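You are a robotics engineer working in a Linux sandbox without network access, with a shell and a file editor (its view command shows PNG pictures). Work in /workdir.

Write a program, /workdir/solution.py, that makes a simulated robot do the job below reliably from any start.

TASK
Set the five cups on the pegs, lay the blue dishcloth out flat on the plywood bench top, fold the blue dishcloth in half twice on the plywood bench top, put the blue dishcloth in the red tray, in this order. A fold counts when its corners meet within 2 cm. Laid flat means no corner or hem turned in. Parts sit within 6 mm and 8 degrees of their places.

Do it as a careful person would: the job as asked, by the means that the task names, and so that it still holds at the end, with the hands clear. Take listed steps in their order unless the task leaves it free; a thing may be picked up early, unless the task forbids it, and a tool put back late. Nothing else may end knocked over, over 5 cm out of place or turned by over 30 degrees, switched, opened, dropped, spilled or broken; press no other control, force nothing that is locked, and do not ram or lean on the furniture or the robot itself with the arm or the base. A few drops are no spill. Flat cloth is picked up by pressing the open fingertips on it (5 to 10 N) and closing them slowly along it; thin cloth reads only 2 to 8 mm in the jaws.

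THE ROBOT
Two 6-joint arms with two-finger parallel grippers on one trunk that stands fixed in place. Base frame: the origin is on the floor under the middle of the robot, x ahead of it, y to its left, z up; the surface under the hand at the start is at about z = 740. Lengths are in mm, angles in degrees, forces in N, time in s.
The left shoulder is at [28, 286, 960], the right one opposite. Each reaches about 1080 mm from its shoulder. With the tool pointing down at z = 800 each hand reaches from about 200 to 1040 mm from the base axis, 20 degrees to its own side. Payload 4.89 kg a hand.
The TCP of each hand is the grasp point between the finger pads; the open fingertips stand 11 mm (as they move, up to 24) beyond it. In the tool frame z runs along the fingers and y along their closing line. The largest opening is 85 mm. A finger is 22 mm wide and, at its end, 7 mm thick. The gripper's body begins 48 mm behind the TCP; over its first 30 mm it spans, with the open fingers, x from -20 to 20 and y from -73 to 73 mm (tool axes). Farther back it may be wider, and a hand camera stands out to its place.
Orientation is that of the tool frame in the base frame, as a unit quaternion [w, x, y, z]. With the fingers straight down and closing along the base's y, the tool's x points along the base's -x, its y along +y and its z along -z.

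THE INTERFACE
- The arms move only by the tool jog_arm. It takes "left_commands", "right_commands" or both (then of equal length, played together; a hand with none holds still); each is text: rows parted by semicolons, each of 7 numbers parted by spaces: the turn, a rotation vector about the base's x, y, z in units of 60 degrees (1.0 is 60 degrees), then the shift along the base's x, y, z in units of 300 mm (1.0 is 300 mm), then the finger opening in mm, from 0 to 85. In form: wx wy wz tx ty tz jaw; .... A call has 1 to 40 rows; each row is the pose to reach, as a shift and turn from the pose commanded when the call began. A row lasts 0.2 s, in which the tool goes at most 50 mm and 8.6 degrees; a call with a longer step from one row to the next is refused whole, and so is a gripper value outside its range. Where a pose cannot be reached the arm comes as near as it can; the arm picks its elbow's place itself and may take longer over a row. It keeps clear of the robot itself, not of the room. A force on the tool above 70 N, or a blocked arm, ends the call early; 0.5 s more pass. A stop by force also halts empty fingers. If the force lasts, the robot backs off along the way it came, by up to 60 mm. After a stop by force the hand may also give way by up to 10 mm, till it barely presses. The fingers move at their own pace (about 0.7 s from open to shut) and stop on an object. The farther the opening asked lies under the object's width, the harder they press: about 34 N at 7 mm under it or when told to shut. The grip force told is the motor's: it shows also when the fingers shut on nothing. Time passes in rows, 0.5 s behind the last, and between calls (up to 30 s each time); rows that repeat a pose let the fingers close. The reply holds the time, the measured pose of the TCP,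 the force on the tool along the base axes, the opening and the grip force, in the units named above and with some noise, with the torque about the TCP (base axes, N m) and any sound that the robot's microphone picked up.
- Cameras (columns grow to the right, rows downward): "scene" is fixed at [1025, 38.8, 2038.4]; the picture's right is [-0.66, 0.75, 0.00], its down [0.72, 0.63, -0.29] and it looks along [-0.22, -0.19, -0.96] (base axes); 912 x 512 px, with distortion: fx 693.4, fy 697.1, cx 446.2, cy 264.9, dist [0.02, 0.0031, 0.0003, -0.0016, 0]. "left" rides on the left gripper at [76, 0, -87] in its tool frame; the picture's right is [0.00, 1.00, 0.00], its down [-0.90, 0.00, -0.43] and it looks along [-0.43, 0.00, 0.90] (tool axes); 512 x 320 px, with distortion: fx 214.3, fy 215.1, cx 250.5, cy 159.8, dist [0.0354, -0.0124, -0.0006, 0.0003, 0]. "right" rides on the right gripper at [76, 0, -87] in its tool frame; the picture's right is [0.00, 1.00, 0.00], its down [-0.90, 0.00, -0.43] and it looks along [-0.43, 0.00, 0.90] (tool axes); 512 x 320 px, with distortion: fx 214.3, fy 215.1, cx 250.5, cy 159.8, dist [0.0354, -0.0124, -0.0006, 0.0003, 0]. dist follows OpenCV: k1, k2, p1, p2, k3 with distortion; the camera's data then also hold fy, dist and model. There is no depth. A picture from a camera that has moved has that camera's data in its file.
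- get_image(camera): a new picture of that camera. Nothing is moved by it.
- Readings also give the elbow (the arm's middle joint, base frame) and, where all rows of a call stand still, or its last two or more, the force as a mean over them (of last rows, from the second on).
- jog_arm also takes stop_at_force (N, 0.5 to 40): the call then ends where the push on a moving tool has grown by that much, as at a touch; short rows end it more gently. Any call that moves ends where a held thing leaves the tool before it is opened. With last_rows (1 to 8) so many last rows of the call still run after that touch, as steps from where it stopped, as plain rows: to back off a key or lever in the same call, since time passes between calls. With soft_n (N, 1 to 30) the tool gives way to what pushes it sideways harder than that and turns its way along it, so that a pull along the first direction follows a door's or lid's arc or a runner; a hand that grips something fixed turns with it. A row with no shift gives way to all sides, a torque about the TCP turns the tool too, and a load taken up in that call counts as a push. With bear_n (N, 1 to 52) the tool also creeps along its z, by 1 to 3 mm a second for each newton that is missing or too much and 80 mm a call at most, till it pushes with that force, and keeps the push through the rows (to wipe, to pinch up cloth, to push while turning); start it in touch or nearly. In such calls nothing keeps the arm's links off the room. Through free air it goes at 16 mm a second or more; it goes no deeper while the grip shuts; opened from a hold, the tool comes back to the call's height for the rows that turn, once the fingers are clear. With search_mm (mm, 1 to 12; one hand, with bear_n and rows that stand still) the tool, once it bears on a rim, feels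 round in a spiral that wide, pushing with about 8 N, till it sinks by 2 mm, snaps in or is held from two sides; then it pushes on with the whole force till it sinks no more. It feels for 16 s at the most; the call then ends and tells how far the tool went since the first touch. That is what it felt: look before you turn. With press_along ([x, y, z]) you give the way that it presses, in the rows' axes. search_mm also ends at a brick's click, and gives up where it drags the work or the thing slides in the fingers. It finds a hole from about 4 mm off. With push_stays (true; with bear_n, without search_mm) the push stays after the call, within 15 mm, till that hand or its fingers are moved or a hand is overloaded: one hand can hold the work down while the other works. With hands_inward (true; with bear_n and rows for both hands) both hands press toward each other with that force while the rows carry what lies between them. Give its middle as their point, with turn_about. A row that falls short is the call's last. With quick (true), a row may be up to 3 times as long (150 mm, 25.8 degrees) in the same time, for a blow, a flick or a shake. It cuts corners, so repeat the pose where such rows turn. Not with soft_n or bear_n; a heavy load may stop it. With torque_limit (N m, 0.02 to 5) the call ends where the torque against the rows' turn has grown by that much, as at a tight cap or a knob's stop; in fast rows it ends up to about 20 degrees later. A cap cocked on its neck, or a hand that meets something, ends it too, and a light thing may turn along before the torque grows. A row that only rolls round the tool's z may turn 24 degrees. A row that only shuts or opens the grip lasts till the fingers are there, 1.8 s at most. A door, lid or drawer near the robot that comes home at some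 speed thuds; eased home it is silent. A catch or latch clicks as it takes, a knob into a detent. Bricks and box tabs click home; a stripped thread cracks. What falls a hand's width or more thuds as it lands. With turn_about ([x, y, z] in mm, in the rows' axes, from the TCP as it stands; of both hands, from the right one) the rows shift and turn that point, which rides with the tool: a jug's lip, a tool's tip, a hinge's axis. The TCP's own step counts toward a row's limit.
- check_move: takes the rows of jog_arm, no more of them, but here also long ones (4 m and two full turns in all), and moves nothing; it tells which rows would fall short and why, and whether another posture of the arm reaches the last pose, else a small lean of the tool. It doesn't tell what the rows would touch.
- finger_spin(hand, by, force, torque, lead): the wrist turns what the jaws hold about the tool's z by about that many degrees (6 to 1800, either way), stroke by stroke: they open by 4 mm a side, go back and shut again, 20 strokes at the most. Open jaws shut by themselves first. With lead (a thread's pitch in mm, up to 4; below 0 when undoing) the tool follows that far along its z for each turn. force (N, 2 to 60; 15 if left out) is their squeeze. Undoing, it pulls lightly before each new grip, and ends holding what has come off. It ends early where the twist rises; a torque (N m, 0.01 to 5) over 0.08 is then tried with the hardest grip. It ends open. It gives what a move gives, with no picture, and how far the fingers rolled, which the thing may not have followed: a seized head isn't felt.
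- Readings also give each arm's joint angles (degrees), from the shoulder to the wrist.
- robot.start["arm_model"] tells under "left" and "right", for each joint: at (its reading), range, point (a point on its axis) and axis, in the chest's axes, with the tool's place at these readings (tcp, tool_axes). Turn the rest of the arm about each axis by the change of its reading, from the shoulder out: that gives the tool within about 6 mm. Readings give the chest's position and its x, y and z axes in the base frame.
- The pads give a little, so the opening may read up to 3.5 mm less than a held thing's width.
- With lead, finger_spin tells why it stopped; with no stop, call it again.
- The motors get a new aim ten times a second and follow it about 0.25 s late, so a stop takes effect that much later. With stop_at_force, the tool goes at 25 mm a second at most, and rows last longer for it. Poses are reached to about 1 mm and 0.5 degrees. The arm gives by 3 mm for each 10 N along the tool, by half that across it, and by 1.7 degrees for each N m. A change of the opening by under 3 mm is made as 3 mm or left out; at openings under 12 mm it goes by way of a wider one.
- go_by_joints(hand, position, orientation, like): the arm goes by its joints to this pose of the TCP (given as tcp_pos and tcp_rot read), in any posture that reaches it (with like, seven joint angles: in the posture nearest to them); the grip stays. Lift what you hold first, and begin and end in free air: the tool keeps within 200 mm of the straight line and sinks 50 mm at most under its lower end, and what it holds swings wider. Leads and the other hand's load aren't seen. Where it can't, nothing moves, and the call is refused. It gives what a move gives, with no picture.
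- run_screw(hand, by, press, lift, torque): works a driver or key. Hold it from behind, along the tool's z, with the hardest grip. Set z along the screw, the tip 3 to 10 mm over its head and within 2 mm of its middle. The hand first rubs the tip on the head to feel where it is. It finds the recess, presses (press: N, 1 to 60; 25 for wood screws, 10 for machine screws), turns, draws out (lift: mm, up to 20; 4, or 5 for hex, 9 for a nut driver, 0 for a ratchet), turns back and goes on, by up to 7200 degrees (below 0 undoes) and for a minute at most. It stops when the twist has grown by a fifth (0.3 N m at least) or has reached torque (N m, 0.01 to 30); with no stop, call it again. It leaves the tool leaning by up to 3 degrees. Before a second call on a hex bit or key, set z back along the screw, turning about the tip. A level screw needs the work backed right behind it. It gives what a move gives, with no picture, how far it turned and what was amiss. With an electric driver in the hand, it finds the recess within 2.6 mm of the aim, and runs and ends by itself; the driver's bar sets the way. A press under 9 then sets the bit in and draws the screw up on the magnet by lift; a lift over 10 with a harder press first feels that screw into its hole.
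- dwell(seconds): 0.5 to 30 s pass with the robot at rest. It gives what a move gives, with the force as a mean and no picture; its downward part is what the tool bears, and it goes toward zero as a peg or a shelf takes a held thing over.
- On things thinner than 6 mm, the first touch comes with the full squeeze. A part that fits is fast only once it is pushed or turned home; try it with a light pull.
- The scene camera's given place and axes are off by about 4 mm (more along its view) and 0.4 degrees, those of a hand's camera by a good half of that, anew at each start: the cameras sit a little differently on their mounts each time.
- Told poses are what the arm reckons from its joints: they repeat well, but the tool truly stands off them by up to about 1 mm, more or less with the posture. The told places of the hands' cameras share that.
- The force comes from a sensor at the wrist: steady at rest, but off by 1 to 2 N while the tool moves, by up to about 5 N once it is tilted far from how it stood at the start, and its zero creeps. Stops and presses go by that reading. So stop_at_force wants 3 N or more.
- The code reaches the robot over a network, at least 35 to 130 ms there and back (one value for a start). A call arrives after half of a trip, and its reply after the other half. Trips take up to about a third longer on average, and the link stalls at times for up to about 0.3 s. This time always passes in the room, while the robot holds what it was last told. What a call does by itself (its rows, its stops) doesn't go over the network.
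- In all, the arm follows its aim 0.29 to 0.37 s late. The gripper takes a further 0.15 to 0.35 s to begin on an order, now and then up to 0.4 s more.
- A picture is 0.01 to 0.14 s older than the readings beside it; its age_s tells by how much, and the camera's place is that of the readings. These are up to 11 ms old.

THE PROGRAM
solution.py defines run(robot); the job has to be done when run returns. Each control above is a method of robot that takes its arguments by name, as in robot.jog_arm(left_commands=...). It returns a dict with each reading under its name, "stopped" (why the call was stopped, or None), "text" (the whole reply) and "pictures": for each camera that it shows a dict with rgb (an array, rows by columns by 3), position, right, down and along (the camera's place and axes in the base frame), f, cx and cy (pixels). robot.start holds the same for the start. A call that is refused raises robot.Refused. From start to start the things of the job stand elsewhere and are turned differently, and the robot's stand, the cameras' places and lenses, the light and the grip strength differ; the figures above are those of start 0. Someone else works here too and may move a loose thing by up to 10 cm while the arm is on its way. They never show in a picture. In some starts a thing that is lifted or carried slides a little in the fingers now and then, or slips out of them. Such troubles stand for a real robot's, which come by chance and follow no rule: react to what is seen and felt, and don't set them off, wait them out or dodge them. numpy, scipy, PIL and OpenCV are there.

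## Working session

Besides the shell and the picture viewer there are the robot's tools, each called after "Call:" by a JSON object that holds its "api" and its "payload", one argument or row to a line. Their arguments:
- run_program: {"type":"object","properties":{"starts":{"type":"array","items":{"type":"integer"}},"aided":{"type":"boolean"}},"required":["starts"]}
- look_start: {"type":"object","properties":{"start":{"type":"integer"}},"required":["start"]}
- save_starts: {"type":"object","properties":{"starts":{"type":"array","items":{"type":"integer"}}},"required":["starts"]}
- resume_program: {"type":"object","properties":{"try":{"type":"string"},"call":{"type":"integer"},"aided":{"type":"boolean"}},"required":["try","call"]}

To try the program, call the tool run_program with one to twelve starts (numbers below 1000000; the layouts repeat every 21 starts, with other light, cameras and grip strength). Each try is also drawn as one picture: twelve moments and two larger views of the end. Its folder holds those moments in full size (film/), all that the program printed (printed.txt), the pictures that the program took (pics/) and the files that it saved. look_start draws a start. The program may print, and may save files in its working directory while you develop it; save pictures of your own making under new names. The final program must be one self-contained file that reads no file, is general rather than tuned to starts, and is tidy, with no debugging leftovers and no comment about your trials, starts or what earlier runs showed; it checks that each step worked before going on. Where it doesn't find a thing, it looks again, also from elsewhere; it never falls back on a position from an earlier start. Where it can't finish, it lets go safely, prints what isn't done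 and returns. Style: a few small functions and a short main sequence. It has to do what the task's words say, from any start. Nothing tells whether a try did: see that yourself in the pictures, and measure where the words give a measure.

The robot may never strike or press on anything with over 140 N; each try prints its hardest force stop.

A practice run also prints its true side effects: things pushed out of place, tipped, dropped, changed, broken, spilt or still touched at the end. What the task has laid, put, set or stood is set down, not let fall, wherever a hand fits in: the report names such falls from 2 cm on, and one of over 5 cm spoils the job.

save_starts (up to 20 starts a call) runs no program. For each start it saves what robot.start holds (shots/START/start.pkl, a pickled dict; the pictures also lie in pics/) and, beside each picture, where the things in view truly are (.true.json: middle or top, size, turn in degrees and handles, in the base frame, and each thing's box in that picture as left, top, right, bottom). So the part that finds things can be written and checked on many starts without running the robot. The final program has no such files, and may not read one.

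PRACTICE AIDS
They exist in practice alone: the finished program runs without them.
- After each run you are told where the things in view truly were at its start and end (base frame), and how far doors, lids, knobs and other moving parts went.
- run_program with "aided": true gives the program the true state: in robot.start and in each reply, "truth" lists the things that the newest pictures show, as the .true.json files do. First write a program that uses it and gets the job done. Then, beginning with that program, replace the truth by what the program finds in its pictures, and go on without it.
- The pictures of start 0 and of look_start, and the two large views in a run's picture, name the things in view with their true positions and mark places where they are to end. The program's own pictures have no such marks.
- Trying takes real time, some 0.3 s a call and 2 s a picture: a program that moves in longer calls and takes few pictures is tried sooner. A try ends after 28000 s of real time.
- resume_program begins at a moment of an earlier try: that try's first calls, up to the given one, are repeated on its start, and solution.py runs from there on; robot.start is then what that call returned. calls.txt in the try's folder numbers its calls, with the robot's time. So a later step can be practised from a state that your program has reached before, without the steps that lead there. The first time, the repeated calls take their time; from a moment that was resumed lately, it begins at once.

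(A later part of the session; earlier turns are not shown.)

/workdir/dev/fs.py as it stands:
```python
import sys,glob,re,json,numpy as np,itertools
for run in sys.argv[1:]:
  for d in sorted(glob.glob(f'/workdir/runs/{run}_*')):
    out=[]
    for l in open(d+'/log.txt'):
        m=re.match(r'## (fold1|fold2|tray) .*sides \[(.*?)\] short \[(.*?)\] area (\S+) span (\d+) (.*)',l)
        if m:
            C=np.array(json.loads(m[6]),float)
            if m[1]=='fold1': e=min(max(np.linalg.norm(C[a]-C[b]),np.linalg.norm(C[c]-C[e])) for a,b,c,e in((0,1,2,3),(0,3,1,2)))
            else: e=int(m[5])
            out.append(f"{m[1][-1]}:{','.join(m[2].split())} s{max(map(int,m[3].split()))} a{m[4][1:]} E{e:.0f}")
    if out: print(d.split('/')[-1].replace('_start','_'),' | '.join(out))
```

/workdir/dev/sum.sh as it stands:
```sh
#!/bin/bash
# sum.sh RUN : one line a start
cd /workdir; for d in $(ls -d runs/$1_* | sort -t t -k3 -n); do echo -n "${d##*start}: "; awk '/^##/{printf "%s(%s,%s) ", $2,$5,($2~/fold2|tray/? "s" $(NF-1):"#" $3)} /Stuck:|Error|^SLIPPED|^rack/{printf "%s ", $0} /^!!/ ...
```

Call:
{"api": "run_program", "payload": {
  "starts": [59,62,52,49,46,48,50,51,53,54,55,56],
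  "aided": true
}}

```text
start 59: the program ran to its end; ended at 1236 s after 578 calls; force stops 1, the hardest at 89 N; side effects: none; picture: runs/049_start59/film.png
truly, at the start (base frame, mm): cup drainer middle [712.0, -234.0, 761.0], turned -90.0 degrees; green dosing cup middle [666.0, 8.0, 760.0], turned 71.0 degrees; green dosing cup middle [619.0, -62.0, 760.0], turned 118.0 degrees; green dosing cup middle [762.0, -542.0, 760.0], turned -24.0 degrees; green dosing cup middle [630.0, -166.0, 760.0], turned 103.0 degrees; green dosing cup middle [739.0, -434.0, 760.0], turned 111.0 degrees; blue dishcloth middle [836.0, -450.0, 760.0], its own corners [[831.0, -387.0, 741.0], [745.0, -480.0, 762.0], [777.0, -519.0, 750.0], [950.0, -395.0, 741.0]], 29% lying open; plywood bench top top [888.0, -436.0, 740.0], turned -90.0 degrees; cloth tray top [896.0, -195.0, 744.0], turned -90.0 degrees; purple tip cap middle [663.0, 87.0, 748.0], turned -180.0 degrees; white squeeze bottle middle [748.0, -10.0, 778.0], turned -82.0 degrees; pink nozzle middle [728.0, 77.0, 757.0], turned -180.0 degrees; black tip cap middle [663.0, 142.0, 748.0], turned -180.0 degrees; white nozzle middle [728.0, 139.0, 757.0], turned 180.0 degrees; white tip cap middle [663.0, 197.0, 748.0], turned -180.0 degrees; purple squeeze bottle middle [838.0, -10.0, 778.0], turned -101.0 degrees
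truly, at the end (base frame, mm): cup drainer middle [714.0, -177.0, 761.0], turned -90.0 degrees; green dosing cup middle [715.0, -69.0, 772.0], turned 124.0 degrees; green dosing cup middle [715.0, -122.0, 772.0], turned 118.0 degrees; green dosing cup middle [715.0, -289.0, 772.0], turned 14.0 degrees; green dosing cup middle [715.0, -179.0, 772.0], turned 171.0 degrees; green dosing cup middle [714.0, -236.0, 772.0], turned -137.0 degrees; blue dishcloth middle [737.0, -508.0, 746.0], its own corners [[600.0, -483.0, 749.0], [784.0, -698.0, 747.0], [640.0, -538.0, 741.0], [843.0, -347.0, 762.0]], 46% lying open; plywood bench top top [888.0, -436.0, 740.0], turned -90.0 degrees; cloth tray top [896.0, -195.0, 744.0], turned -90.0 degrees; red tray middle [896.0, -195.0, 752.0], turned -90.0 degrees; yellow t-shirt middle [744.0, -885.0, 764.0], its own corners (two of the hem, then the upper outer ends) [[737.0, -855.0, 741.0], [725.0, -877.0, 741.0], [768.0, -934.0, 741.0], [664.0, -868.0, 747.0]], the middle of its top edge [805.0, -884.0, 750.0], 23% lying open
Stopped: the right hand was stopped on its way.
Could not tidy up: the right hand was stopped on its way.
Not done: laying the dishcloth out flat, the first fold, the second fold, putting the dishcloth in the tray.

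start 62: the program ran to its end; ended at 314 s after 150 calls; force stops 1, the hardest at 88 N; side effects: none; picture: runs/049_start62/film.png
truly, at the start (base frame, mm): cup drainer middle [729.0, -109.0, 761.0], turned -91.0 degrees; green dosing cup middle [626.0, -26.0, 760.0], turned -170.0 degrees; green dosing cup middle [647.0, 110.0, 760.0], turned 170.0 degrees; green dosing cup middle [615.0, -119.0, 760.0], turned -144.0 degrees; green dosing cup middle [640.0, -249.0, 760.0], turned -169.0 degrees; green dosing cup middle [734.0, -445.0, 760.0], turned 4.0 degrees; blue dishcloth middle [879.0, -410.0, 760.0], its own corners [[834.0, -335.0, 741.0], [841.0, -465.0, 749.0], [849.0, -478.0, 759.0], [973.0, -397.0, 741.0]], 26% lying open; plywood bench top top [888.0, -336.0, 740.0], turned -90.0 degrees; cloth tray top [896.0, -95.0, 744.0], turned -90.0 degrees; white squeeze bottle middle [748.0, 90.0, 778.0], turned -82.0 degrees; purple tip cap middle [663.0, 187.0, 748.0], turned -180.0 degrees; pink nozzle middle [728.0, 177.0, 757.0], turned -180.0 degrees; black tip cap middle [663.0, 242.0, 748.0], turned -180.0 degrees; white nozzle middle [728.0, 239.0, 757.0], turned 180.0 degrees; purple squeeze bottle middle [838.0, 90.0, 778.0], turned -101.0 degrees; white tip cap middle [663.0, 297.0, 748.0], turned -180.0 degrees
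truly, at the end (base frame, mm): cup drainer middle [729.0, -109.0, 761.0], turned -91.0 degrees; green dosing cup middle [728.0, -53.0, 772.0], turned -120.0 degrees; green dosing cup middle [730.0, 1.0, 772.0], turned 170.0 degrees; green dosing cup middle [728.0, -110.0, 772.0], turned -144.0 degrees; green dosing cup middle [727.0, -164.0, 772.0], turned -138.0 degrees; green dosing cup middle [725.0, -219.0, 772.0], turned 14.0 degrees; blue dishcloth middle [699.0, -374.0, 754.0], its own corners [[687.0, -411.0, 742.0], [697.0, -428.0, 742.0], [584.0, -288.0, 751.0], [755.0, -287.0, 741.0]], 26% lying open; plywood bench top top [888.0, -336.0, 740.0], turned -90.0 degrees; cloth tray top [896.0, -95.0, 744.0], turned -90.0 degrees; red tray middle [896.0, -95.0, 752.0], turned -90.0 degrees; yellow t-shirt middle [744.0, -785.0, 764.0], its own corners (two of the hem, then the upper outer ends) [[737.0, -755.0, 741.0], [725.0, -777.0, 741.0], [768.0, -834.0, 741.0], [664.0, -768.0, 747.0]], the middle of its top edge [805.0, -784.0, 750.0], 23% lying open
Stopped: the left hand was stopped on its way.
Could not tidy up: the right hand was stopped on its way.
Not done: laying the dishcloth out flat, the first fold, the second fold, putting the dishcloth in the tray.

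start 52: the program ran to its end; ended at 696 s after 316 calls; force stops 0; side effects: none; picture: runs/049_start52/film.png
truly, at the start (base frame, mm): cup drainer middle [729.0, -74.0, 761.0], turned -90.0 degrees; green dosing cup middle [650.0, 83.0, 760.0], turned -109.0 degrees; green dosing cup middle [644.0, -39.0, 760.0], turned 168.0 degrees; green dosing cup middle [626.0, -246.0, 760.0], turned 164.0 degrees; green dosing cup middle [633.0, -117.0, 760.0], turned -5.0 degrees; green dosing cup middle [763.0, -376.0, 760.0], turned 152.0 degrees; blue dishcloth middle [848.0, -311.0, 759.0], its own corners [[803.0, -262.0, 741.0], [789.0, -399.0, 747.0], [863.0, -383.0, 744.0], [925.0, -237.0, 741.0]], 30% lying open; plywood bench top top [888.0, -286.0, 740.0], turned -90.0 degrees; cloth tray top [896.0, -45.0, 744.0], turned -90.0 degrees; white squeeze bottle middle [748.0, 140.0, 778.0], turned -82.0 degrees; purple tip cap middle [663.0, 237.0, 748.0], turned -180.0 degrees; pink nozzle middle [728.0, 227.0, 757.0], turned -180.0 degrees; black tip cap middle [663.0, 292.0, 748.0], turned -180.0 degrees; white nozzle middle [728.0, 289.0, 757.0], turned 180.0 degrees; purple squeeze bottle middle [838.0, 140.0, 778.0], turned -101.0 degrees; white tip cap middle [663.0, 347.0, 748.0], turned -180.0 degrees
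truly, at the end (base frame, mm): cup drainer middle [729.0, -74.0, 761.0], turned -90.0 degrees; green dosing cup middle [729.0, -183.0, 772.0], turned -29.0 degrees; green dosing cup middle [728.0, 37.0, 772.0], turned -132.0 degrees; green dosing cup middle [728.0, -74.0, 772.0], turned 165.0 degrees; green dosing cup middle [728.0, -17.0, 772.0], turned 55.0 degrees; green dosing cup middle [729.0, -127.0, 772.0], turned -133.0 degrees; blue dishcloth middle [892.0, -46.0, 748.0], its own corners [[824.0, -121.0, 745.0], [819.0, -107.0, 747.0], [824.0, -119.0, 753.0], [826.0, -118.0, 754.0]], 26% lying open; plywood bench top top [888.0, -286.0, 740.0], turned -90.0 degrees; cloth tray top [896.0, -45.0, 744.0], turned -90.0 degrees; purple tip cap middle [663.0, 237.0, 748.0], turned -180.0 degrees; black tip cap middle [663.0, 292.0, 748.0], turned -180.0 degrees; white tip cap middle [663.0, 347.0, 748.0], turned -180.0 degrees; pink nozzle middle [728.0, 227.0, 757.0], turned -180.0 degrees; white nozzle middle [728.0, 289.0, 757.0], turned 180.0 degrees; pink tip cap middle [663.0, 402.0, 748.0], turned -180.0 degrees; white squeeze bottle middle [748.0, 140.0, 778.0], turned -82.0 degrees
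Done.

start 49: the program ran to its end; ended at 1367 s after 622 calls; force stops 0; side effects: none; picture: runs/049_start49/film.png
truly, at the start (base frame, mm): cup drainer middle [722.0, -207.0, 761.0], turned -85.0 degrees; green dosing cup middle [667.0, -17.0, 760.0], turned 26.0 degrees; green dosing cup middle [627.0, -103.0, 760.0], turned 141.0 degrees; green dosing cup middle [629.0, -192.0, 760.0], turned -34.0 degrees; green dosing cup middle [729.0, -397.0, 760.0], turned 175.0 degrees; green dosing cup middle [617.0, -378.0, 760.0], turned 130.0 degrees; blue dishcloth middle [851.0, -465.0, 760.0], its own corners [[811.0, -388.0, 741.0], [801.0, -515.0, 752.0], [816.0, -528.0, 756.0], [949.0, -445.0, 741.0]], 28% lying open; plywood bench top top [888.0, -436.0, 740.0], turned -90.0 degrees; cloth tray top [896.0, -195.0, 744.0], turned -90.0 degrees; white squeeze bottle middle [748.0, -10.0, 778.0], turned -82.0 degrees; purple tip cap middle [663.0, 87.0, 748.0], turned -180.0 degrees; pink nozzle middle [728.0, 77.0, 757.0], turned -180.0 degrees; black tip cap middle [663.0, 142.0, 748.0], turned -180.0 degrees; white nozzle middle [728.0, 139.0, 757.0], turned 180.0 degrees; white tip cap middle [663.0, 197.0, 748.0], turned -180.0 degrees; purple squeeze bottle middle [838.0, -10.0, 778.0], turned -101.0 degrees
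truly, at the end (base frame, mm): cup drainer middle [722.0, -207.0, 761.0], turned -86.0 degrees; green dosing cup middle [713.0, -98.0, 772.0], turned 55.0 degrees; green dosing cup middle [717.0, -152.0, 772.0], turned -161.0 degrees; green dosing cup middle [722.0, -208.0, 772.0], turned 25.0 degrees; green dosing cup middle [730.0, -319.0, 772.0], turned -37.0 degrees; green dosing cup middle [726.0, -263.0, 772.0], turned 131.0 degrees; blue dishcloth middle [895.0, -198.0, 748.0], its own corners [[821.0, -269.0, 750.0], [826.0, -267.0, 757.0], [829.0, -270.0, 745.0], [823.0, -264.0, 745.0]], 26% lying open; plywood bench top top [888.0, -436.0, 740.0], turned -90.0 degrees; cloth tray top [896.0, -195.0, 744.0], turned -90.0 degrees; pink tip cap middle [663.0, 252.0, 748.0], turned -180.0 degrees; white tip cap middle [663.0, 197.0, 748.0], turned -180.0 degrees; black tip cap middle [663.0, 142.0, 748.0], turned -180.0 degrees; purple tip cap middle [663.0, 87.0, 748.0], turned -180.0 degrees; black nozzle middle [728.0, 201.0, 757.0], turned 180.0 degrees; purple nozzle middle [728.0, 263.0, 757.0], turned -180.0 degrees; white nozzle middle [728.0, 139.0, 757.0], turned 180.0 degrees
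Done.

start 46: the program ran to its end; ended at 655 s after 307 calls; force stops 0; side effects: none; picture: runs/049_start46/film.png
truly, at the start (base frame, mm): cup drainer middle [718.0, -105.0, 761.0], turned -90.0 degrees; green dosing cup middle [689.0, 96.0, 760.0], turned 87.0 degrees; green dosing cup middle [638.0, -95.0, 760.0], turned -94.0 degrees; green dosing cup middle [619.0, -10.0, 760.0], turned 152.0 degrees; green dosing cup middle [650.0, -184.0, 760.0], turned -176.0 degrees; green dosing cup middle [648.0, -367.0, 760.0], turned 86.0 degrees; blue dishcloth middle [888.0, -305.0, 758.0], its own corners [[865.0, -251.0, 741.0], [817.0, -388.0, 742.0], [846.0, -371.0, 742.0], [994.0, -278.0, 741.0]], 29% lying open; plywood bench top top [888.0, -336.0, 740.0], turned -90.0 degrees; cloth tray top [896.0, -95.0, 744.0], turned -90.0 degrees; purple tip cap middle [663.0, 187.0, 748.0], turned -180.0 degrees; white squeeze bottle middle [748.0, 90.0, 778.0], turned -82.0 degrees; black tip cap middle [663.0, 242.0, 748.0], turned -180.0 degrees; pink nozzle middle [728.0, 177.0, 757.0], turned -180.0 degrees; white nozzle middle [728.0, 239.0, 757.0], turned 180.0 degrees; white tip cap middle [663.0, 297.0, 748.0], turned -180.0 degrees; black nozzle middle [728.0, 301.0, 757.0], turned 180.0 degrees
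truly, at the end (base frame, mm): cup drainer middle [719.0, -107.0, 761.0], turned -90.0 degrees; green dosing cup middle [720.0, 0.0, 772.0], turned -154.0 degrees; green dosing cup middle [720.0, -110.0, 772.0], turned 15.0 degrees; green dosing cup middle [720.0, -55.0, 772.0], turned -88.0 degrees; green dosing cup middle [720.0, -165.0, 772.0], turned -85.0 degrees; green dosing cup middle [720.0, -217.0, 772.0], turned 85.0 degrees; blue dishcloth middle [892.0, -99.0, 748.0], its own corners [[824.0, -169.0, 755.0], [820.0, -168.0, 745.0], [821.0, -170.0, 747.0], [821.0, -168.0, 754.0]], 24% lying open; plywood bench top top [888.0, -336.0, 740.0], turned -90.0 degrees; cloth tray top [896.0, -95.0, 744.0], turned -90.0 degrees; black tip cap middle [663.0, 242.0, 748.0], turned -180.0 degrees; purple tip cap middle [663.0, 187.0, 748.0], turned -180.0 degrees; white tip cap middle [663.0, 297.0, 748.0], turned -180.0 degrees; pink tip cap middle [663.0, 352.0, 748.0], turned -180.0 degrees; white nozzle middle [728.0, 239.0, 757.0], turned 180.0 degrees; pink nozzle middle [728.0, 177.0, 757.0], turned -180.0 degrees; black nozzle middle [728.0, 301.0, 757.0], turned 180.0 degrees
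Done.

start 48: the program ran to its end; ended at 1526 s after 671 calls; force stops 0; side effects: none; picture: runs/049_start48/film.png
truly, at the start (base frame, mm): cup drainer middle [730.0, -128.0, 761.0], turned -86.0 degrees; green dosing cup middle [645.0, 11.0, 760.0], turned 175.0 degrees; green dosing cup middle [619.0, -70.0, 760.0], turned 177.0 degrees; green dosing cup middle [611.0, -367.0, 760.0], turned -148.0 degrees; green dosing cup middle [614.0, -153.0, 760.0], turned 132.0 degrees; green dosing cup middle [643.0, -289.0, 760.0], turned -144.0 degrees; blue dishcloth middle [845.0, -321.0, 760.0], its own corners [[820.0, -253.0, 741.0], [790.0, -352.0, 750.0], [810.0, -328.0, 780.0], [963.0, -328.0, 741.0]], 26% lying open; plywood bench top top [888.0, -336.0, 740.0], turned -90.0 degrees; cloth tray top [896.0, -95.0, 744.0], turned -90.0 degrees; white squeeze bottle middle [748.0, 90.0, 778.0], turned -82.0 degrees; purple tip cap middle [663.0, 187.0, 748.0], turned -180.0 degrees; pink nozzle middle [728.0, 177.0, 757.0], turned -180.0 degrees; black tip cap middle [663.0, 242.0, 748.0], turned -180.0 degrees; white nozzle middle [728.0, 239.0, 757.0], turned 180.0 degrees; white tip cap middle [663.0, 297.0, 748.0], turned -180.0 degrees; purple squeeze bottle middle [838.0, 90.0, 778.0], turned -101.0 degrees
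truly, at the end (base frame, mm): cup drainer middle [730.0, -128.0, 761.0], turned -86.0 degrees; green dosing cup middle [723.0, -18.0, 772.0], turned -36.0 degrees; green dosing cup middle [725.0, -73.0, 772.0], turned -133.0 degrees; green dosing cup middle [738.0, -237.0, 772.0], turned -148.0 degrees; green dosing cup middle [730.0, -128.0, 772.0], turned 132.0 degrees; green dosing cup middle [733.0, -183.0, 772.0], turned -125.0 degrees; blue dishcloth middle [894.0, -94.0, 748.0], its own corners [[821.0, -162.0, 747.0], [827.0, -167.0, 755.0], [825.0, -167.0, 753.0], [817.0, -155.0, 746.0]], 27% lying open; plywood bench top top [888.0, -336.0, 740.0], turned -90.0 degrees; cloth tray top [896.0, -95.0, 744.0], turned -90.0 degrees; black tip cap middle [663.0, 242.0, 748.0], turned -180.0 degrees; purple tip cap middle [663.0, 187.0, 748.0], turned -180.0 degrees; white tip cap middle [663.0, 297.0, 748.0], turned -180.0 degrees; pink tip cap middle [663.0, 352.0, 748.0], turned -180.0 degrees; white nozzle middle [728.0, 239.0, 757.0], turned 180.0 degrees; pink nozzle middle [728.0, 177.0, 757.0], turned -180.0 degrees; black nozzle middle [728.0, 301.0, 757.0], turned 180.0 degrees
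Done.

start 50: the program ran to its end; ended at 1900 s after 835 calls; force stops 0; side effects: none; picture: runs/049_start50/film.png
truly, at the start (base frame, mm): cup drainer middle [726.0, -123.0, 761.0], turned -92.0 degrees; green dosing cup middle [625.0, 111.0, 760.0], turned 136.0 degrees; green dosing cup middle [634.0, -73.0, 760.0], turned 176.0 degrees; green dosing cup middle [626.0, -328.0, 760.0], turned -110.0 degrees; green dosing cup middle [688.0, -403.0, 760.0], turned 103.0 degrees; green dosing cup middle [649.0, 14.0, 760.0], turned -111.0 degrees; blue dishcloth middle [841.0, -367.0, 761.0], its own corners [[804.0, -311.0, 741.0], [785.0, -432.0, 763.0], [799.0, -430.0, 777.0], [941.0, -324.0, 741.0]], 27% lying open; plywood bench top top [888.0, -336.0, 740.0], turned -90.0 degrees; cloth tray top [896.0, -95.0, 744.0], turned -90.0 degrees; purple tip cap middle [663.0, 187.0, 748.0], turned -180.0 degrees; white squeeze bottle middle [748.0, 90.0, 778.0], turned -82.0 degrees; black tip cap middle [663.0, 242.0, 748.0], turned -180.0 degrees; pink nozzle middle [728.0, 177.0, 757.0], turned -180.0 degrees; white nozzle middle [728.0, 239.0, 757.0], turned 180.0 degrees; white tip cap middle [663.0, 297.0, 748.0], turned -180.0 degrees; purple squeeze bottle middle [838.0, 90.0, 778.0], turned -101.0 degrees
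truly, at the end (base frame, mm): cup drainer middle [726.0, -123.0, 761.0], turned -92.0 degrees; green dosing cup middle [730.0, -13.0, 772.0], turned 135.0 degrees; green dosing cup middle [726.0, -124.0, 772.0], turned -124.0 degrees; green dosing cup middle [724.0, -177.0, 772.0], turned -109.0 degrees; green dosing cup middle [722.0, -233.0, 772.0], turned 103.0 degrees; green dosing cup middle [728.0, -70.0, 772.0], turned 29.0 degrees; blue dishcloth middle [893.0, -94.0, 748.0], its own corners [[824.0, -170.0, 746.0], [817.0, -160.0, 752.0], [821.0, -161.0, 756.0], [823.0, -160.0, 757.0]], 26% lying open; plywood bench top top [888.0, -336.0, 740.0], turned -90.0 degrees; cloth tray top [896.0, -95.0, 744.0], turned -90.0 degrees; black tip cap middle [663.0, 242.0, 748.0], turned -180.0 degrees; purple tip cap middle [663.0, 187.0, 748.0], turned -180.0 degrees; white tip cap middle [663.0, 297.0, 748.0], turned -180.0 degrees; pink tip cap middle [663.0, 352.0, 748.0], turned -180.0 degrees; white nozzle middle [728.0, 239.0, 757.0], turned 180.0 degrees; pink nozzle middle [728.0, 177.0, 757.0], turned -180.0 degrees; black nozzle middle [728.0, 301.0, 757.0], turned 180.0 degrees
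Done.

start 51: the program ran to its end; ended at 888 s after 406 calls; force stops 0; side effects: none; picture: runs/049_start51/film.png
truly, at the start (base frame, mm): cup drainer middle [724.0, -110.0, 761.0], turned -84.0 degrees; green dosing cup middle [672.0, 99.0, 760.0], turned 24.0 degrees; green dosing cup middle [628.0, -147.0, 760.0], turned -166.0 degrees; green dosing cup middle [623.0, -215.0, 760.0], turned 166.0 degrees; green dosing cup middle [705.0, -452.0, 760.0], turned -85.0 degrees; green dosing cup middle [658.0, -326.0, 760.0], turned -159.0 degrees; blue dishcloth middle [904.0, -316.0, 759.0], its own corners [[858.0, -259.0, 741.0], [827.0, -387.0, 750.0], [909.0, -411.0, 741.0], [985.0, -247.0, 741.0]], 32% lying open; plywood bench top top [888.0, -336.0, 740.0], turned -90.0 degrees; cloth tray top [896.0, -95.0, 744.0], turned -90.0 degrees; white squeeze bottle middle [748.0, 90.0, 778.0], turned -82.0 degrees; purple squeeze bottle middle [838.0, 90.0, 778.0], turned -101.0 degrees; purple tip cap middle [663.0, 187.0, 748.0], turned -180.0 degrees; pink nozzle middle [728.0, 177.0, 757.0], turned -180.0 degrees; black tip cap middle [663.0, 242.0, 748.0], turned -180.0 degrees; white nozzle middle [728.0, 239.0, 757.0], turned 180.0 degrees; red tray middle [896.0, -95.0, 752.0], turned -90.0 degrees
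truly, at the end (base frame, mm): cup drainer middle [724.0, -110.0, 761.0], turned -84.0 degrees; green dosing cup middle [712.0, 0.0, 772.0], turned 64.0 degrees; green dosing cup middle [719.0, -55.0, 772.0], turned -116.0 degrees; green dosing cup middle [725.0, -110.0, 772.0], turned 167.0 degrees; green dosing cup middle [736.0, -220.0, 772.0], turned -84.0 degrees; green dosing cup middle [730.0, -165.0, 772.0], turned -159.0 degrees; blue dishcloth middle [893.0, -102.0, 749.0], its own corners [[826.0, -174.0, 749.0], [822.0, -174.0, 750.0], [825.0, -174.0, 761.0], [841.0, -162.0, 745.0]], 26% lying open; plywood bench top top [888.0, -336.0, 740.0], turned -90.0 degrees; cloth tray top [896.0, -95.0, 744.0], turned -90.0 degrees; black tip cap middle [663.0, 242.0, 748.0], turned -180.0 degrees; purple tip cap middle [663.0, 187.0, 748.0], turned -180.0 degrees; pink nozzle middle [728.0, 177.0, 757.0], turned -180.0 degrees; white squeeze bottle middle [748.0, 90.0, 778.0], turned -82.0 degrees; yellow t-shirt middle [744.0, -785.0, 764.0], its own corners (two of the hem, then the upper outer ends) [[737.0, -755.0, 741.0], [725.0, -777.0, 741.0], [768.0, -834.0, 741.0], [664.0, -768.0, 747.0]], the middle of its top edge [805.0, -784.0, 750.0], 23% lying open; purple squeeze bottle middle [838.0, 90.0, 778.0], turned -101.0 degrees; bottle caddy middle [860.0, 270.0, 756.0], turned -90.0 degrees
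Done.

start 53: the program ran to its end; ended at 852 s after 356 calls; force stops 1, the hardest at 86 N; side effects: none; picture: runs/049_start53/film.png
truly, at the start (base frame, mm): cup drainer middle [723.0, -130.0, 761.0], turned -90.0 degrees; green dosing cup middle [637.0, -48.0, 760.0], turned 104.0 degrees; green dosing cup middle [650.0, -347.0, 760.0], turned 88.0 degrees; green dosing cup middle [669.0, 100.0, 760.0], turned -167.0 degrees; green dosing cup middle [646.0, -171.0, 760.0], turned 178.0 degrees; green dosing cup middle [731.0, -373.0, 760.0], turned 113.0 degrees; blue dishcloth middle [908.0, -380.0, 761.0], its own corners [[873.0, -304.0, 741.0], [842.0, -419.0, 761.0], [870.0, -431.0, 767.0], [1010.0, -368.0, 741.0]], 24% lying open; plywood bench top top [888.0, -336.0, 740.0], turned -90.0 degrees; cloth tray top [896.0, -95.0, 744.0], turned -90.0 degrees; white squeeze bottle middle [748.0, 90.0, 778.0], turned -82.0 degrees; purple tip cap middle [663.0, 187.0, 748.0], turned -180.0 degrees; pink nozzle middle [728.0, 177.0, 757.0], turned -180.0 degrees; black tip cap middle [663.0, 242.0, 748.0], turned -180.0 degrees; white nozzle middle [728.0, 239.0, 757.0], turned 180.0 degrees; purple squeeze bottle middle [838.0, 90.0, 778.0], turned -101.0 degrees; white tip cap middle [663.0, 297.0, 748.0], turned -180.0 degrees
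truly, at the end (base frame, mm): cup drainer middle [723.0, -130.0, 761.0], turned -90.0 degrees; green dosing cup middle [724.0, -78.0, 772.0], turned 172.0 degrees; green dosing cup middle [725.0, -187.0, 772.0], turned 148.0 degrees; green dosing cup middle [725.0, -22.0, 772.0], turned -117.0 degrees; green dosing cup middle [724.0, -133.0, 772.0], turned -104.0 degrees; green dosing cup middle [724.0, -240.0, 772.0], turned 112.0 degrees; blue dishcloth middle [690.0, -362.0, 747.0], its own corners [[602.0, -404.0, 749.0], [601.0, -407.0, 741.0], [621.0, -409.0, 753.0], [618.0, -415.0, 750.0]], 25% lying open; plywood bench top top [888.0, -336.0, 740.0], turned -90.0 degrees; cloth tray top [896.0, -95.0, 744.0], turned -90.0 degrees; black tip cap middle [663.0, 242.0, 748.0], turned -180.0 degrees; purple tip cap middle [663.0, 187.0, 748.0], turned -180.0 degrees; white tip cap middle [663.0, 297.0, 748.0], turned -180.0 degrees; pink tip cap middle [663.0, 352.0, 748.0], turned -180.0 degrees; white nozzle middle [728.0, 239.0, 757.0], turned 180.0 degrees; pink nozzle middle [728.0, 177.0, 757.0], turned -180.0 degrees; black nozzle middle [728.0, 301.0, 757.0], turned 180.0 degrees
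Stopped: the right hand was stopped on its way.
Not done: laying the dishcloth out flat, the first fold, the second fold, putting the dishcloth in the tray.

start 54: the program ran to its end; ended at 676 s after 309 calls; force stops 0; side effects: none; picture: runs/049_start54/film.png
truly, at the start (base frame, mm): cup drainer middle [723.0, -137.0, 761.0], turned -89.0 degrees; green dosing cup middle [667.0, 76.0, 760.0], turned -103.0 degrees; green dosing cup middle [621.0, 1.0, 760.0], turned 129.0 degrees; green dosing cup middle [689.0, -393.0, 760.0], turned 114.0 degrees; green dosing cup middle [633.0, -91.0, 760.0], turned -34.0 degrees; green dosing cup middle [704.0, -317.0, 760.0], turned -105.0 degrees; blue dishcloth middle [870.0, -401.0, 757.0], its own corners [[861.0, -333.0, 745.0], [782.0, -450.0, 742.0], [828.0, -491.0, 741.0], [976.0, -373.0, 742.0]], 30% lying open; plywood bench top top [888.0, -336.0, 740.0], turned -90.0 degrees; cloth tray top [896.0, -95.0, 744.0], turned -90.0 degrees; purple tip cap middle [663.0, 187.0, 748.0], turned -180.0 degrees; white squeeze bottle middle [748.0, 90.0, 778.0], turned -82.0 degrees; black tip cap middle [663.0, 242.0, 748.0], turned -180.0 degrees; pink nozzle middle [728.0, 177.0, 757.0], turned -180.0 degrees; white nozzle middle [728.0, 239.0, 757.0], turned 180.0 degrees; white tip cap middle [663.0, 297.0, 748.0], turned -180.0 degrees; black nozzle middle [728.0, 301.0, 757.0], turned 180.0 degrees
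truly, at the end (base frame, mm): cup drainer middle [723.0, -136.0, 761.0], turned -89.0 degrees; green dosing cup middle [722.0, -27.0, 772.0], turned -74.0 degrees; green dosing cup middle [722.0, -82.0, 772.0], turned 180.0 degrees; green dosing cup middle [724.0, -247.0, 772.0], turned 113.0 degrees; green dosing cup middle [724.0, -139.0, 772.0], turned 37.0 degrees; green dosing cup middle [724.0, -192.0, 772.0], turned -104.0 degrees; blue dishcloth middle [894.0, -104.0, 748.0], its own corners [[824.0, -177.0, 753.0], [829.0, -172.0, 759.0], [832.0, -184.0, 747.0], [827.0, -181.0, 751.0]], 27% lying open; plywood bench top top [888.0, -336.0, 740.0], turned -90.0 degrees; cloth tray top [896.0, -95.0, 744.0], turned -90.0 degrees; black tip cap middle [663.0, 242.0, 748.0], turned -180.0 degrees; purple tip cap middle [663.0, 187.0, 748.0], turned -180.0 degrees; white tip cap middle [663.0, 297.0, 748.0], turned -180.0 degrees; pink tip cap middle [663.0, 352.0, 748.0], turned -180.0 degrees; white nozzle middle [728.0, 239.0, 757.0], turned 180.0 degrees; pink nozzle middle [728.0, 177.0, 757.0], turned -180.0 degrees; black nozzle middle [728.0, 301.0, 757.0], turned 180.0 degrees
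Done.

start 55: the program ran to its end; ended at 575 s after 268 calls; force stops 0; side effects: none; picture: runs/049_start55/film.png
truly, at the start (base frame, mm): cup drainer middle [725.0, -106.0, 761.0], turned -90.0 degrees; green dosing cup middle [656.0, -261.0, 760.0], turned 92.0 degrees; green dosing cup middle [631.0, -48.0, 760.0], turned -52.0 degrees; green dosing cup middle [658.0, 83.0, 760.0], turned -34.0 degrees; green dosing cup middle [650.0, -184.0, 760.0], turned -166.0 degrees; green dosing cup middle [688.0, -378.0, 760.0], turned -12.0 degrees; blue dishcloth middle [940.0, -366.0, 759.0], its own corners [[909.0, -300.0, 741.0], [890.0, -419.0, 751.0], [909.0, -433.0, 752.0], [1041.0, -338.0, 741.0]], 26% lying open; plywood bench top top [888.0, -336.0, 740.0], turned -90.0 degrees; cloth tray top [896.0, -95.0, 744.0], turned -90.0 degrees; white squeeze bottle middle [748.0, 90.0, 778.0], turned -82.0 degrees; purple tip cap middle [663.0, 187.0, 748.0], turned -180.0 degrees; pink nozzle middle [728.0, 177.0, 757.0], turned -180.0 degrees; black tip cap middle [663.0, 242.0, 748.0], turned -180.0 degrees; white nozzle middle [728.0, 239.0, 757.0], turned 180.0 degrees; purple squeeze bottle middle [838.0, 90.0, 778.0], turned -101.0 degrees; white tip cap middle [663.0, 297.0, 748.0], turned -180.0 degrees
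truly, at the end (base frame, mm): cup drainer middle [717.0, -104.0, 761.0], turned -90.0 degrees; green dosing cup middle [714.0, -158.0, 772.0], turned 108.0 degrees; green dosing cup middle [715.0, -47.0, 772.0], turned 11.0 degrees; green dosing cup middle [716.0, 5.0, 772.0], turned -36.0 degrees; green dosing cup middle [715.0, -101.0, 772.0], turned -106.0 degrees; green dosing cup middle [714.0, -214.0, 772.0], turned -14.0 degrees; blue dishcloth middle [895.0, -103.0, 748.0], its own corners [[827.0, -169.0, 747.0], [829.0, -178.0, 745.0], [826.0, -176.0, 752.0], [825.0, -173.0, 748.0]], 27% lying open; plywood bench top top [888.0, -336.0, 740.0], turned -90.0 degrees; cloth tray top [896.0, -95.0, 744.0], turned -90.0 degrees; black tip cap middle [663.0, 242.0, 748.0], turned -180.0 degrees; purple tip cap middle [663.0, 187.0, 748.0], turned -180.0 degrees; white tip cap middle [663.0, 297.0, 748.0], turned -180.0 degrees; pink tip cap middle [663.0, 352.0, 748.0], turned -180.0 degrees; white nozzle middle [728.0, 239.0, 757.0], turned 180.0 degrees; pink nozzle middle [728.0, 177.0, 757.0], turned -180.0 degrees; black nozzle middle [728.0, 301.0, 757.0], turned 180.0 degrees
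Done.

start 56: the program ran to its end; ended at 607 s after 274 calls; force stops 0; side effects: ps white tipped; ps white was pushed out of place; picture: runs/049_start56/film.png
truly, at the start (base frame, mm): cup drainer middle [723.0, -100.0, 761.0], turned -92.0 degrees; green dosing cup middle [780.0, 202.0, 760.0], turned -180.0 degrees; green dosing cup middle [640.0, -15.0, 760.0], turned 157.0 degrees; green dosing cup middle [636.0, -117.0, 760.0], turned 170.0 degrees; green dosing cup middle [638.0, -197.0, 760.0], turned -165.0 degrees; green dosing cup middle [663.0, -283.0, 760.0], turned -143.0 degrees; blue dishcloth middle [929.0, -296.0, 758.0], its own corners [[879.0, -240.0, 741.0], [873.0, -371.0, 742.0], [950.0, -396.0, 741.0], [980.0, -167.0, 741.0]], 34% lying open; plywood bench top top [888.0, -287.0, 740.0], turned -90.0 degrees; cloth tray top [896.0, -45.0, 744.0], turned -90.0 degrees; white squeeze bottle middle [748.0, 140.0, 778.0], turned -82.0 degrees; purple tip cap middle [663.0, 237.0, 748.0], turned 180.0 degrees; pink nozzle middle [728.0, 227.0, 757.0], turned 180.0 degrees; black tip cap middle [663.0, 292.0, 748.0], turned 180.0 degrees; white nozzle middle [728.0, 289.0, 757.0], turned 180.0 degrees; white tip cap middle [663.0, 347.0, 748.0], turned 180.0 degrees; purple squeeze bottle middle [838.0, 140.0, 778.0], turned -101.0 degrees
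truly, at the end (base frame, mm): cup drainer middle [723.0, -100.0, 761.0], turned -92.0 degrees; green dosing cup middle [728.0, 13.0, 772.0], turned 77.0 degrees; green dosing cup middle [726.0, -44.0, 772.0], turned -134.0 degrees; green dosing cup middle [725.0, -98.0, 772.0], turned -71.0 degrees; green dosing cup middle [722.0, -154.0, 772.0], turned -54.0 degrees; green dosing cup middle [721.0, -210.0, 772.0], turned -143.0 degrees; blue dishcloth middle [894.0, -47.0, 748.0], its own corners [[826.0, -118.0, 757.0], [823.0, -116.0, 755.0], [819.0, -115.0, 754.0], [818.0, -111.0, 745.0]], 26% lying open; plywood bench top top [888.0, -287.0, 740.0], turned -90.0 degrees; cloth tray top [896.0, -45.0, 744.0], turned -90.0 degrees; purple tip cap middle [663.0, 237.0, 748.0], turned 180.0 degrees; black tip cap middle [663.0, 292.0, 748.0], turned 180.0 degrees; white tip cap middle [663.0, 347.0, 748.0], turned 180.0 degrees; pink nozzle middle [728.0, 227.0, 757.0], turned 180.0 degrees; white nozzle middle [728.0, 289.0, 757.0], turned 180.0 degrees; pink tip cap middle [663.0, 402.0, 748.0], turned 180.0 degrees; black nozzle middle [728.0, 351.0, 757.0], turned 180.0 degrees
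Done.
```

```bash
cd /workdir && dev/sum.sh 049; python3 dev/fs.py 049
```

```text
46: near(0.3,#106) near(0.42,#134) left(0.69,#162) brush(0.98,#190) flat(0.99,#206) fold1(0.52,#233) swung(0.52,#245) fold2(0.25,s10) tray(0.24,s10) t=655
48: near(0.27,#108) left(0.63,#136) left(0.73,#156) left(0.89,#176) left(0.89,#190) face(0.83,#210) face(0.9,#241) brush(0.97,#274) flat(1.0,#290) fold1(0.5,#317) swung(0.52,#329) fold2(0.27,s20) tray(0.27,s23) fetch(0.27,#382) near(0.25,#401) face(0.85,#448) brush(0.99,#481) left(0.98,#497) SLIPPED draw_over_edge 505 2.4 0.8 face(0.9,#521) brush(0.98,#554) flat(0.98,#570) fold1(0.51,#597) swung(0.52,#609) fold2(0.26,s19) tray(0.27,s18) t=1525
49: rack [ 721.9 -207.5   94.4] [ 0. 22.] near(0.29,#99) near(0.54,#127) face(0.86,#183) brush(0.99,#216) flat(0.99,#232) fold1(0.5,#259) swung(0.52,#271) fold2(0.27,s23) near(0.27,#302) fetch(0.25,#328) near(0.37,#354) near(0.55,#382) left(0.54,#418) left(0.84,#456) brush(1.0,#494) flat(1.0,#510) fold1(0.51,#537) swung(0.49,#549) fold2(0.27,s16) tray(0.26,s12) rack [ 722.3 -185.3   94.4] [ -0.3 -22.2] t=1366
50: near(0.28,#88) near(0.48,#116) SLIPPED draw_over_edge 124 2.3 0.0 near(0.33,#164) left(0.7,#192) left(0.87,#220) SLIPPED draw_over_edge 228 2.3 0.0 near(0.31,#248) fetch(0.25,#268) fetch(0.23,#307) left(0.34,#347) left(0.6,#375) left(0.57,#389) left(0.74,#409) brush(0.95,#437) left(0.95,#453) left(0.89,#481) face(0.89,#509) brush(0.97,#550) left(0.96,#566) face(0.92,#586) brush(0.96,#619) face(0.97,#637) brush(0.99,#676) flat(0.98,#694) fold1(0.52,#721) swung(0.52,#733) fold2(0.26,s18) tray(0.26,s14) t=1899
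51: near(0.32,#88) near(0.38,#126) left(0.64,#180) face(0.69,#208) brush(0.97,#249) left(0.99,#265) brush(0.98,#289) flat(0.98,#305) fold1(0.51,#332) swung(0.5,#344) fold2(0.26,s19) tray(0.26,s25) t=888
52: near(0.29,#100) near(0.47,#130) face(0.83,#158) brush(1.0,#199) flat(1.0,#215) fold1(0.51,#242) swung(0.52,#254) fold2(0.27,s14) tray(0.26,s15) t=695
53: near(0.24,#88) near(0.54,#116) left(0.7,#144) left(0.7,#166) left(0.87,#194) brush(0.95,#214) flat(0.99,#230) fold1(0.51,#257) swung(0.52,#269) fold2(0.27,s22) near(0.27,#300) left(0.26,#332) left(0.24,#346) t=851
54: near(0.31,#86) near(0.48,#114) left(0.62,#134) left(0.84,#154) brush(0.99,#190) flat(1.0,#206) fold1(0.5,#233) swung(0.5,#247) fold2(0.26,s21) tray(0.27,s17) t=676
55: near(0.28,#86) face(0.64,#114) brush(0.99,#149) flat(0.99,#165) fold1(0.5,#192) swung(0.5,#206) fold2(0.26,s10) tray(0.27,s9) t=575
56: [moved white squeeze bottle [748.0, 140.0, 778.0] [755.0, 86.0, 758.0] ] near(0.36,#89) left(0.67,#117) left(0.83,#137) brush(0.95,#157) flat(0.97,#173) fold1(0.51,#200) swung(0.49,#212) fold2(0.26,s12) tray(0.26,s16) t=606
59: rack [ 713.2 -236.4   89.6] [ 0. 56.] near(0.29,#101) left(0.6,#137) left(0.67,#179) brush(0.97,#225) left(0.98,#241) brush(0.99,#279) flat(0.99,#295) fold1(0.51,#352) swung(0.52,#364) fold2(0.27,s18) tray(0.25,s18) fetch(0.25,#417) left(0.27,#434) left(0.39,#462) left(0.48,#516) left(0.46,#568) t=1235
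62: near(0.27,#86) left(0.27,#138) t=314
049_46 1:292,143,288,145 s3 a.50 E14 | 2:145,146,145,143 s3 a.25 E10 | y:145,147,149,147 s3 a.26 E10
049_48 1:290,142,294,147 s5 a.50 E4 | 2:148,149,149,146 s8 a.27 E20 | y:154,157,148,146 s12 a.27 E23 | 1:295,145,294,144 s4 a.51 E9 | 2:147,153,147,145 s9 a.26 E19 | y:147,152,150,147 s7 a.27 E18
049_49 1:294,148,302,144 s4 a.52 E14 | 2:159,154,150,150 s10 a.28 E23 | 1:294,145,301,144 s3 a.52 E9 | 2:149,153,150,153 s2 a.28 E16 | y:151,156,151,155 s2 a.28 E12
049_50 1:288,143,298,141 s2 a.51 E11 | 2:157,149,144,147 s5 a.27 E18 | y:153,148,144,148 s7 a.27 E14
049_51 1:293,143,300,146 s4 a.51 E21 | 2:150,149,150,149 s5 a.27 E19 | y:148,155,155,152 s3 a.28 E25
049_52 1:297,144,297,148 s3 a.52 E6 | 2:149,153,152,150 s4 a.28 E14 | y:150,153,153,151 s5 a.28 E15
049_53 1:293,145,297,144 s2 a.52 E10 | 2:159,155,144,147 s8 a.27 E22
049_54 1:296,146,299,144 s3 a.52 E13 | 2:157,157,147,148 s8 a.28 E21 | y:154,155,152,151 s4 a.28 E17
049_55 1:296,144,303,145 s2 a.53 E9 | 2:153,156,149,149 s4 a.28 E10 | y:155,153,153,152 s2 a.28 E9
049_56 1:295,146,295,143 s5 a.51 E17 | 2:149,147,148,151 s3 a.27 E12 | y:154,149,147,149 s5 a.27 E16
049_59 1:296,145,302,146 s3 a.53 E5 | 2:153,153,155,152 s5 a.28 E18 | y:152,163,157,147 s9 a.29 E18
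```

```bash
cd /workdir && for s in 62 53 59; do n=$(grep -n "^## left" runs/049_start$s/log.txt | tail -1 | cut -d: -f1); sed -n "$n,$((n+9))p" runs/049_start$s/log.txt | cut -c1-165; done; sed -n 5,30p runs/049_start56/log.txt | cut -c1-170
```

```text
## left 138 open 0.27 top 56 sides [256  10 173 212] short [36  2  8  7] area 0.26 span 180 [[688,-412,2],[698,-428,2],[586,-287,1],[763,-300,1]]
  j139 t=290 r [480.3, -559.9, 983.9] gap=85.2 g=0.0 F=[0.3, -0.6, 0.2] 
  j140 t=296 l [606.9, -308.1, 782.3] gap=40.0 g=0.0 F=[0.4, -1.4, 1.3] 
  j141 t=298 l [607.3, -307.8, 766.0] gap=40.0 g=0.5 F=[0.8, -1.1, 2.0] stopped in row 7 (left hand): the force on the tool changed by as much
  j142 t=301 r [716.9, -298.6, 787.8] gap=39.6 g=0.0 F=[-0.1, -0.4, 0.7]  !!ched as far as the arm can: row 13 (row 13: the arm would meet the other arm; short by 4.
  j143 t=302 r [716.9, -299.1, 787.6] gap=40.0 g=0.1 F=[0.3, -0.4, 0.8]  !!oached as far as the arm can: row 1 (row 1: the arm would meet the other arm; short by 4.0
  j144 t=305 l [612.5, -302.1, 767.3] gap=20.0 g=0.1 F=[-0.2, -1.7, 3.8] stopped in row 4 (right hand): the arm was blocked (forearm on the oth
  j144 t=305 r [714.1, -303.5, 771.4] gap=20.0 g=0.0 F=[0.2, -0.7, 0.6] stopped in row 4 (right hand): the arm was blocked (forearm on the oth
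  j145 t=306 l [612.2, -302.0, 769.9] gap=0.0 g=19.2 F=[0.2, -1.4, 1.1] stopped in row 2 (left hand): the arm was blocked (hand on the other a
  j145 t=306 r [714.0, -303.6, 774.3] gap=0.0 g=20.4 F=[-0.4, -0.6, 0.6] stopped in row 2 (left hand): the arm was blocked (hand on the other a
## left 346 open 0.24 top 31 sides [121 166 147 141] short [2 5 6 5] area 0.25 span 24 [[599,-424,8],[598,-426,1],[619,-426,13],[617,-432,9]]
  j347 t=828 r [479.8, -560.4, 984.6] gap=85.2 g=0.1 F=[0.8, -0.6, 1.0] 
  j348 t=830 l [620.7, -318.1, 782.5] gap=40.0 g=0.1 F=[-0.8, -0.4, 0.1] 
  j349 t=832 l [620.6, -318.3, 766.0] gap=40.0 g=0.4 F=[-0.2, -0.3, 1.0] stopped in row 7 (left hand): the force on the tool changed by as much
  j350 t=835 r [689.7, -343.7, 897.4] gap=42.0 g=0.6 F=[-2.2, -1.3, 1.6] stopped in row 10 (right hand): the force on the tool passed its limit
  j351 t=841 l [502.8, 232.4, 979.9] gap=40.0 g=0.0 F=[-0.3, -0.1, -0.3] 
  j352 t=844 r [479.9, -559.8, 984.1] gap=39.6 g=0.1 F=[0.4, -0.7, 0.5] 
  p353 scene
  j354 t=848 r [774.9, -125.0, 838.3] gap=85.2 g=0.1 F=[-0.6, -1.3, 0.0] 
  p355 right
## left 568 open 0.46 top 25 sides [ 23 287 395 296] short [ 3  5  5 15] area 0.48 span 356 [[600,-483,9],[784,-698,7],[640,-538,1],[843,-347,22]]
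  j569 t=1218 r [479.5, -560.2, 983.6] gap=84.6 g=0.0 F=[0.5, 0.0, -0.1] 
  j570 t=1224 l [635.8, -499.5, 861.4] gap=40.6 g=0.1 F=[2.1, 3.4, 0.7]  !!s the arm can: row 26 (row 26: joint 3, 6 at its end (1 is at the shoulder); short by 30.0
  j571 t=1226 l [635.3, -497.6, 839.3] gap=40.6 g=0.0 F=[2.0, 3.5, 1.0]  !!r as the arm can: row 7 (row 7: joint 3, 6 at its end (1 is at the shoulder); short by 4.0
  j572 t=1228 r [660.6, -464.5, 933.7] gap=39.8 g=0.1 F=[-3.3, -3.8, 0.1] stopped in row 8 (right hand): the force on the tool passed its limit 
  j573 t=1230 l [666.4, -473.2, 824.8] gap=40.6 g=0.1 F=[5.5, 8.4, 1.3]  !! as the arm can: row 1 (row 1: joint 3, 6 at its end (1 is at the shoulder); short by 21.0
  j574 t=1232 r [480.2, -559.0, 985.4] gap=40.6 g=0.0 F=[1.0, 0.6, -0.4] 
  j575 t=1233 l [665.2, -474.4, 823.2] gap=40.6 g=0.0 F=[1.8, 2.7, 0.2]  !! as the arm can: row 1 (row 1: joint 3, 6 at its end (1 is at the shoulder); short by 24.0
  p576 scene
  j577 t=1234 l [665.2, -474.4, 823.1] gap=40.6 g=0.0 F=[1.6, 2.5, 0.1]  !! as the arm can: row 1 (row 1: joint 3, 6 at its end (1 is at the shoulder); short by 24.0
  p5 right
  j6 t=11 r [479.5, -559.7, 984.5] gap=85.2 g=0.1 F=[1.2, 0.2, -0.7] 
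  p7 scene
  j8 t=15 l [772.2, -92.8, 843.2] gap=85.2 g=0.1 F=[-0.4, 0.1, 0.1] 
  p9 left
  j10 t=18 l [837.1, 205.5, 839.6] gap=85.2 g=0.1 F=[-0.1, -0.4, 0.7] 
  p11 left
cup [778.8 200.9] [ 0.  0. -1.]
  j12 t=19 l [778.6, 200.5, 819.9] gap=58.3 g=0.0 F=[-0.1, 0.5, 0.4] 
  j13 t=22 l [779.0, 200.6, 777.9] gap=58.3 g=0.1 F=[-0.2, 0.2, 0.8] 
  j14 t=24 l [779.1, 200.6, 777.9] gap=35.3 g=22.1 F=[-0.1, -0.1, 0.8] 
  j15 t=26 l [778.8, 200.4, 863.8] gap=35.3 g=21.3 F=[0.2, 0.0, 0.0] 
  j16 t=29 l [726.3, 10.3, 838.5] gap=35.3 g=18.5 F=[0.3, 0.3, 0.6] 
  j17 t=32 l [726.4, 9.8, 794.6] gap=35.3 g=18.7 F=[-0.2, 0.0, 0.4] stopped in row 13 (left hand): the force on the tool changed by as muc
  j18 t=34 l [726.4, 9.8, 794.8] gap=50.5 g=0.0 F=[0.2, 0.3, 0.8] 
  j19 t=35 l [726.4, 9.8, 854.6] gap=50.5 g=0.1 F=[-0.1, 0.2, -0.1] 
  j20 t=39 l [499.9, 230.8, 984.0] gap=50.5 g=0.1 F=[0.2, -0.3, 0.4] 
  j21 t=43 r [778.2, -102.0, 839.2] gap=85.2 g=0.2 F=[-0.1, -0.8, -2.2] 
!! moved white squeeze bottle [748.0, 140.0, 778.0] [755.0, 86.0, 758.0] seen at 22
  p22 right
  j23 t=44 r [695.7, -13.2, 839.3] gap=85.2 g=0.1 F=[0.4, -1.1, -2.0] 
  p24 right
cup [641.7 -13.8] [ 0.  0. -1.]
  j25 t=46 r [641.8, -13.6, 820.3] gap=58.0 g=0.1 F=[0.9, 0.4, -1.1] 
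  j26 t=49 r [642.0, -13.7, 777.8] gap=58.0 g=0.0 F=[0.2, 0.2, -0.4] 
  j27 t=51 r [641.9, -13.7, 777.9] gap=35.3 g=19.0 F=[0.1, 0.2, -0.3] 
```

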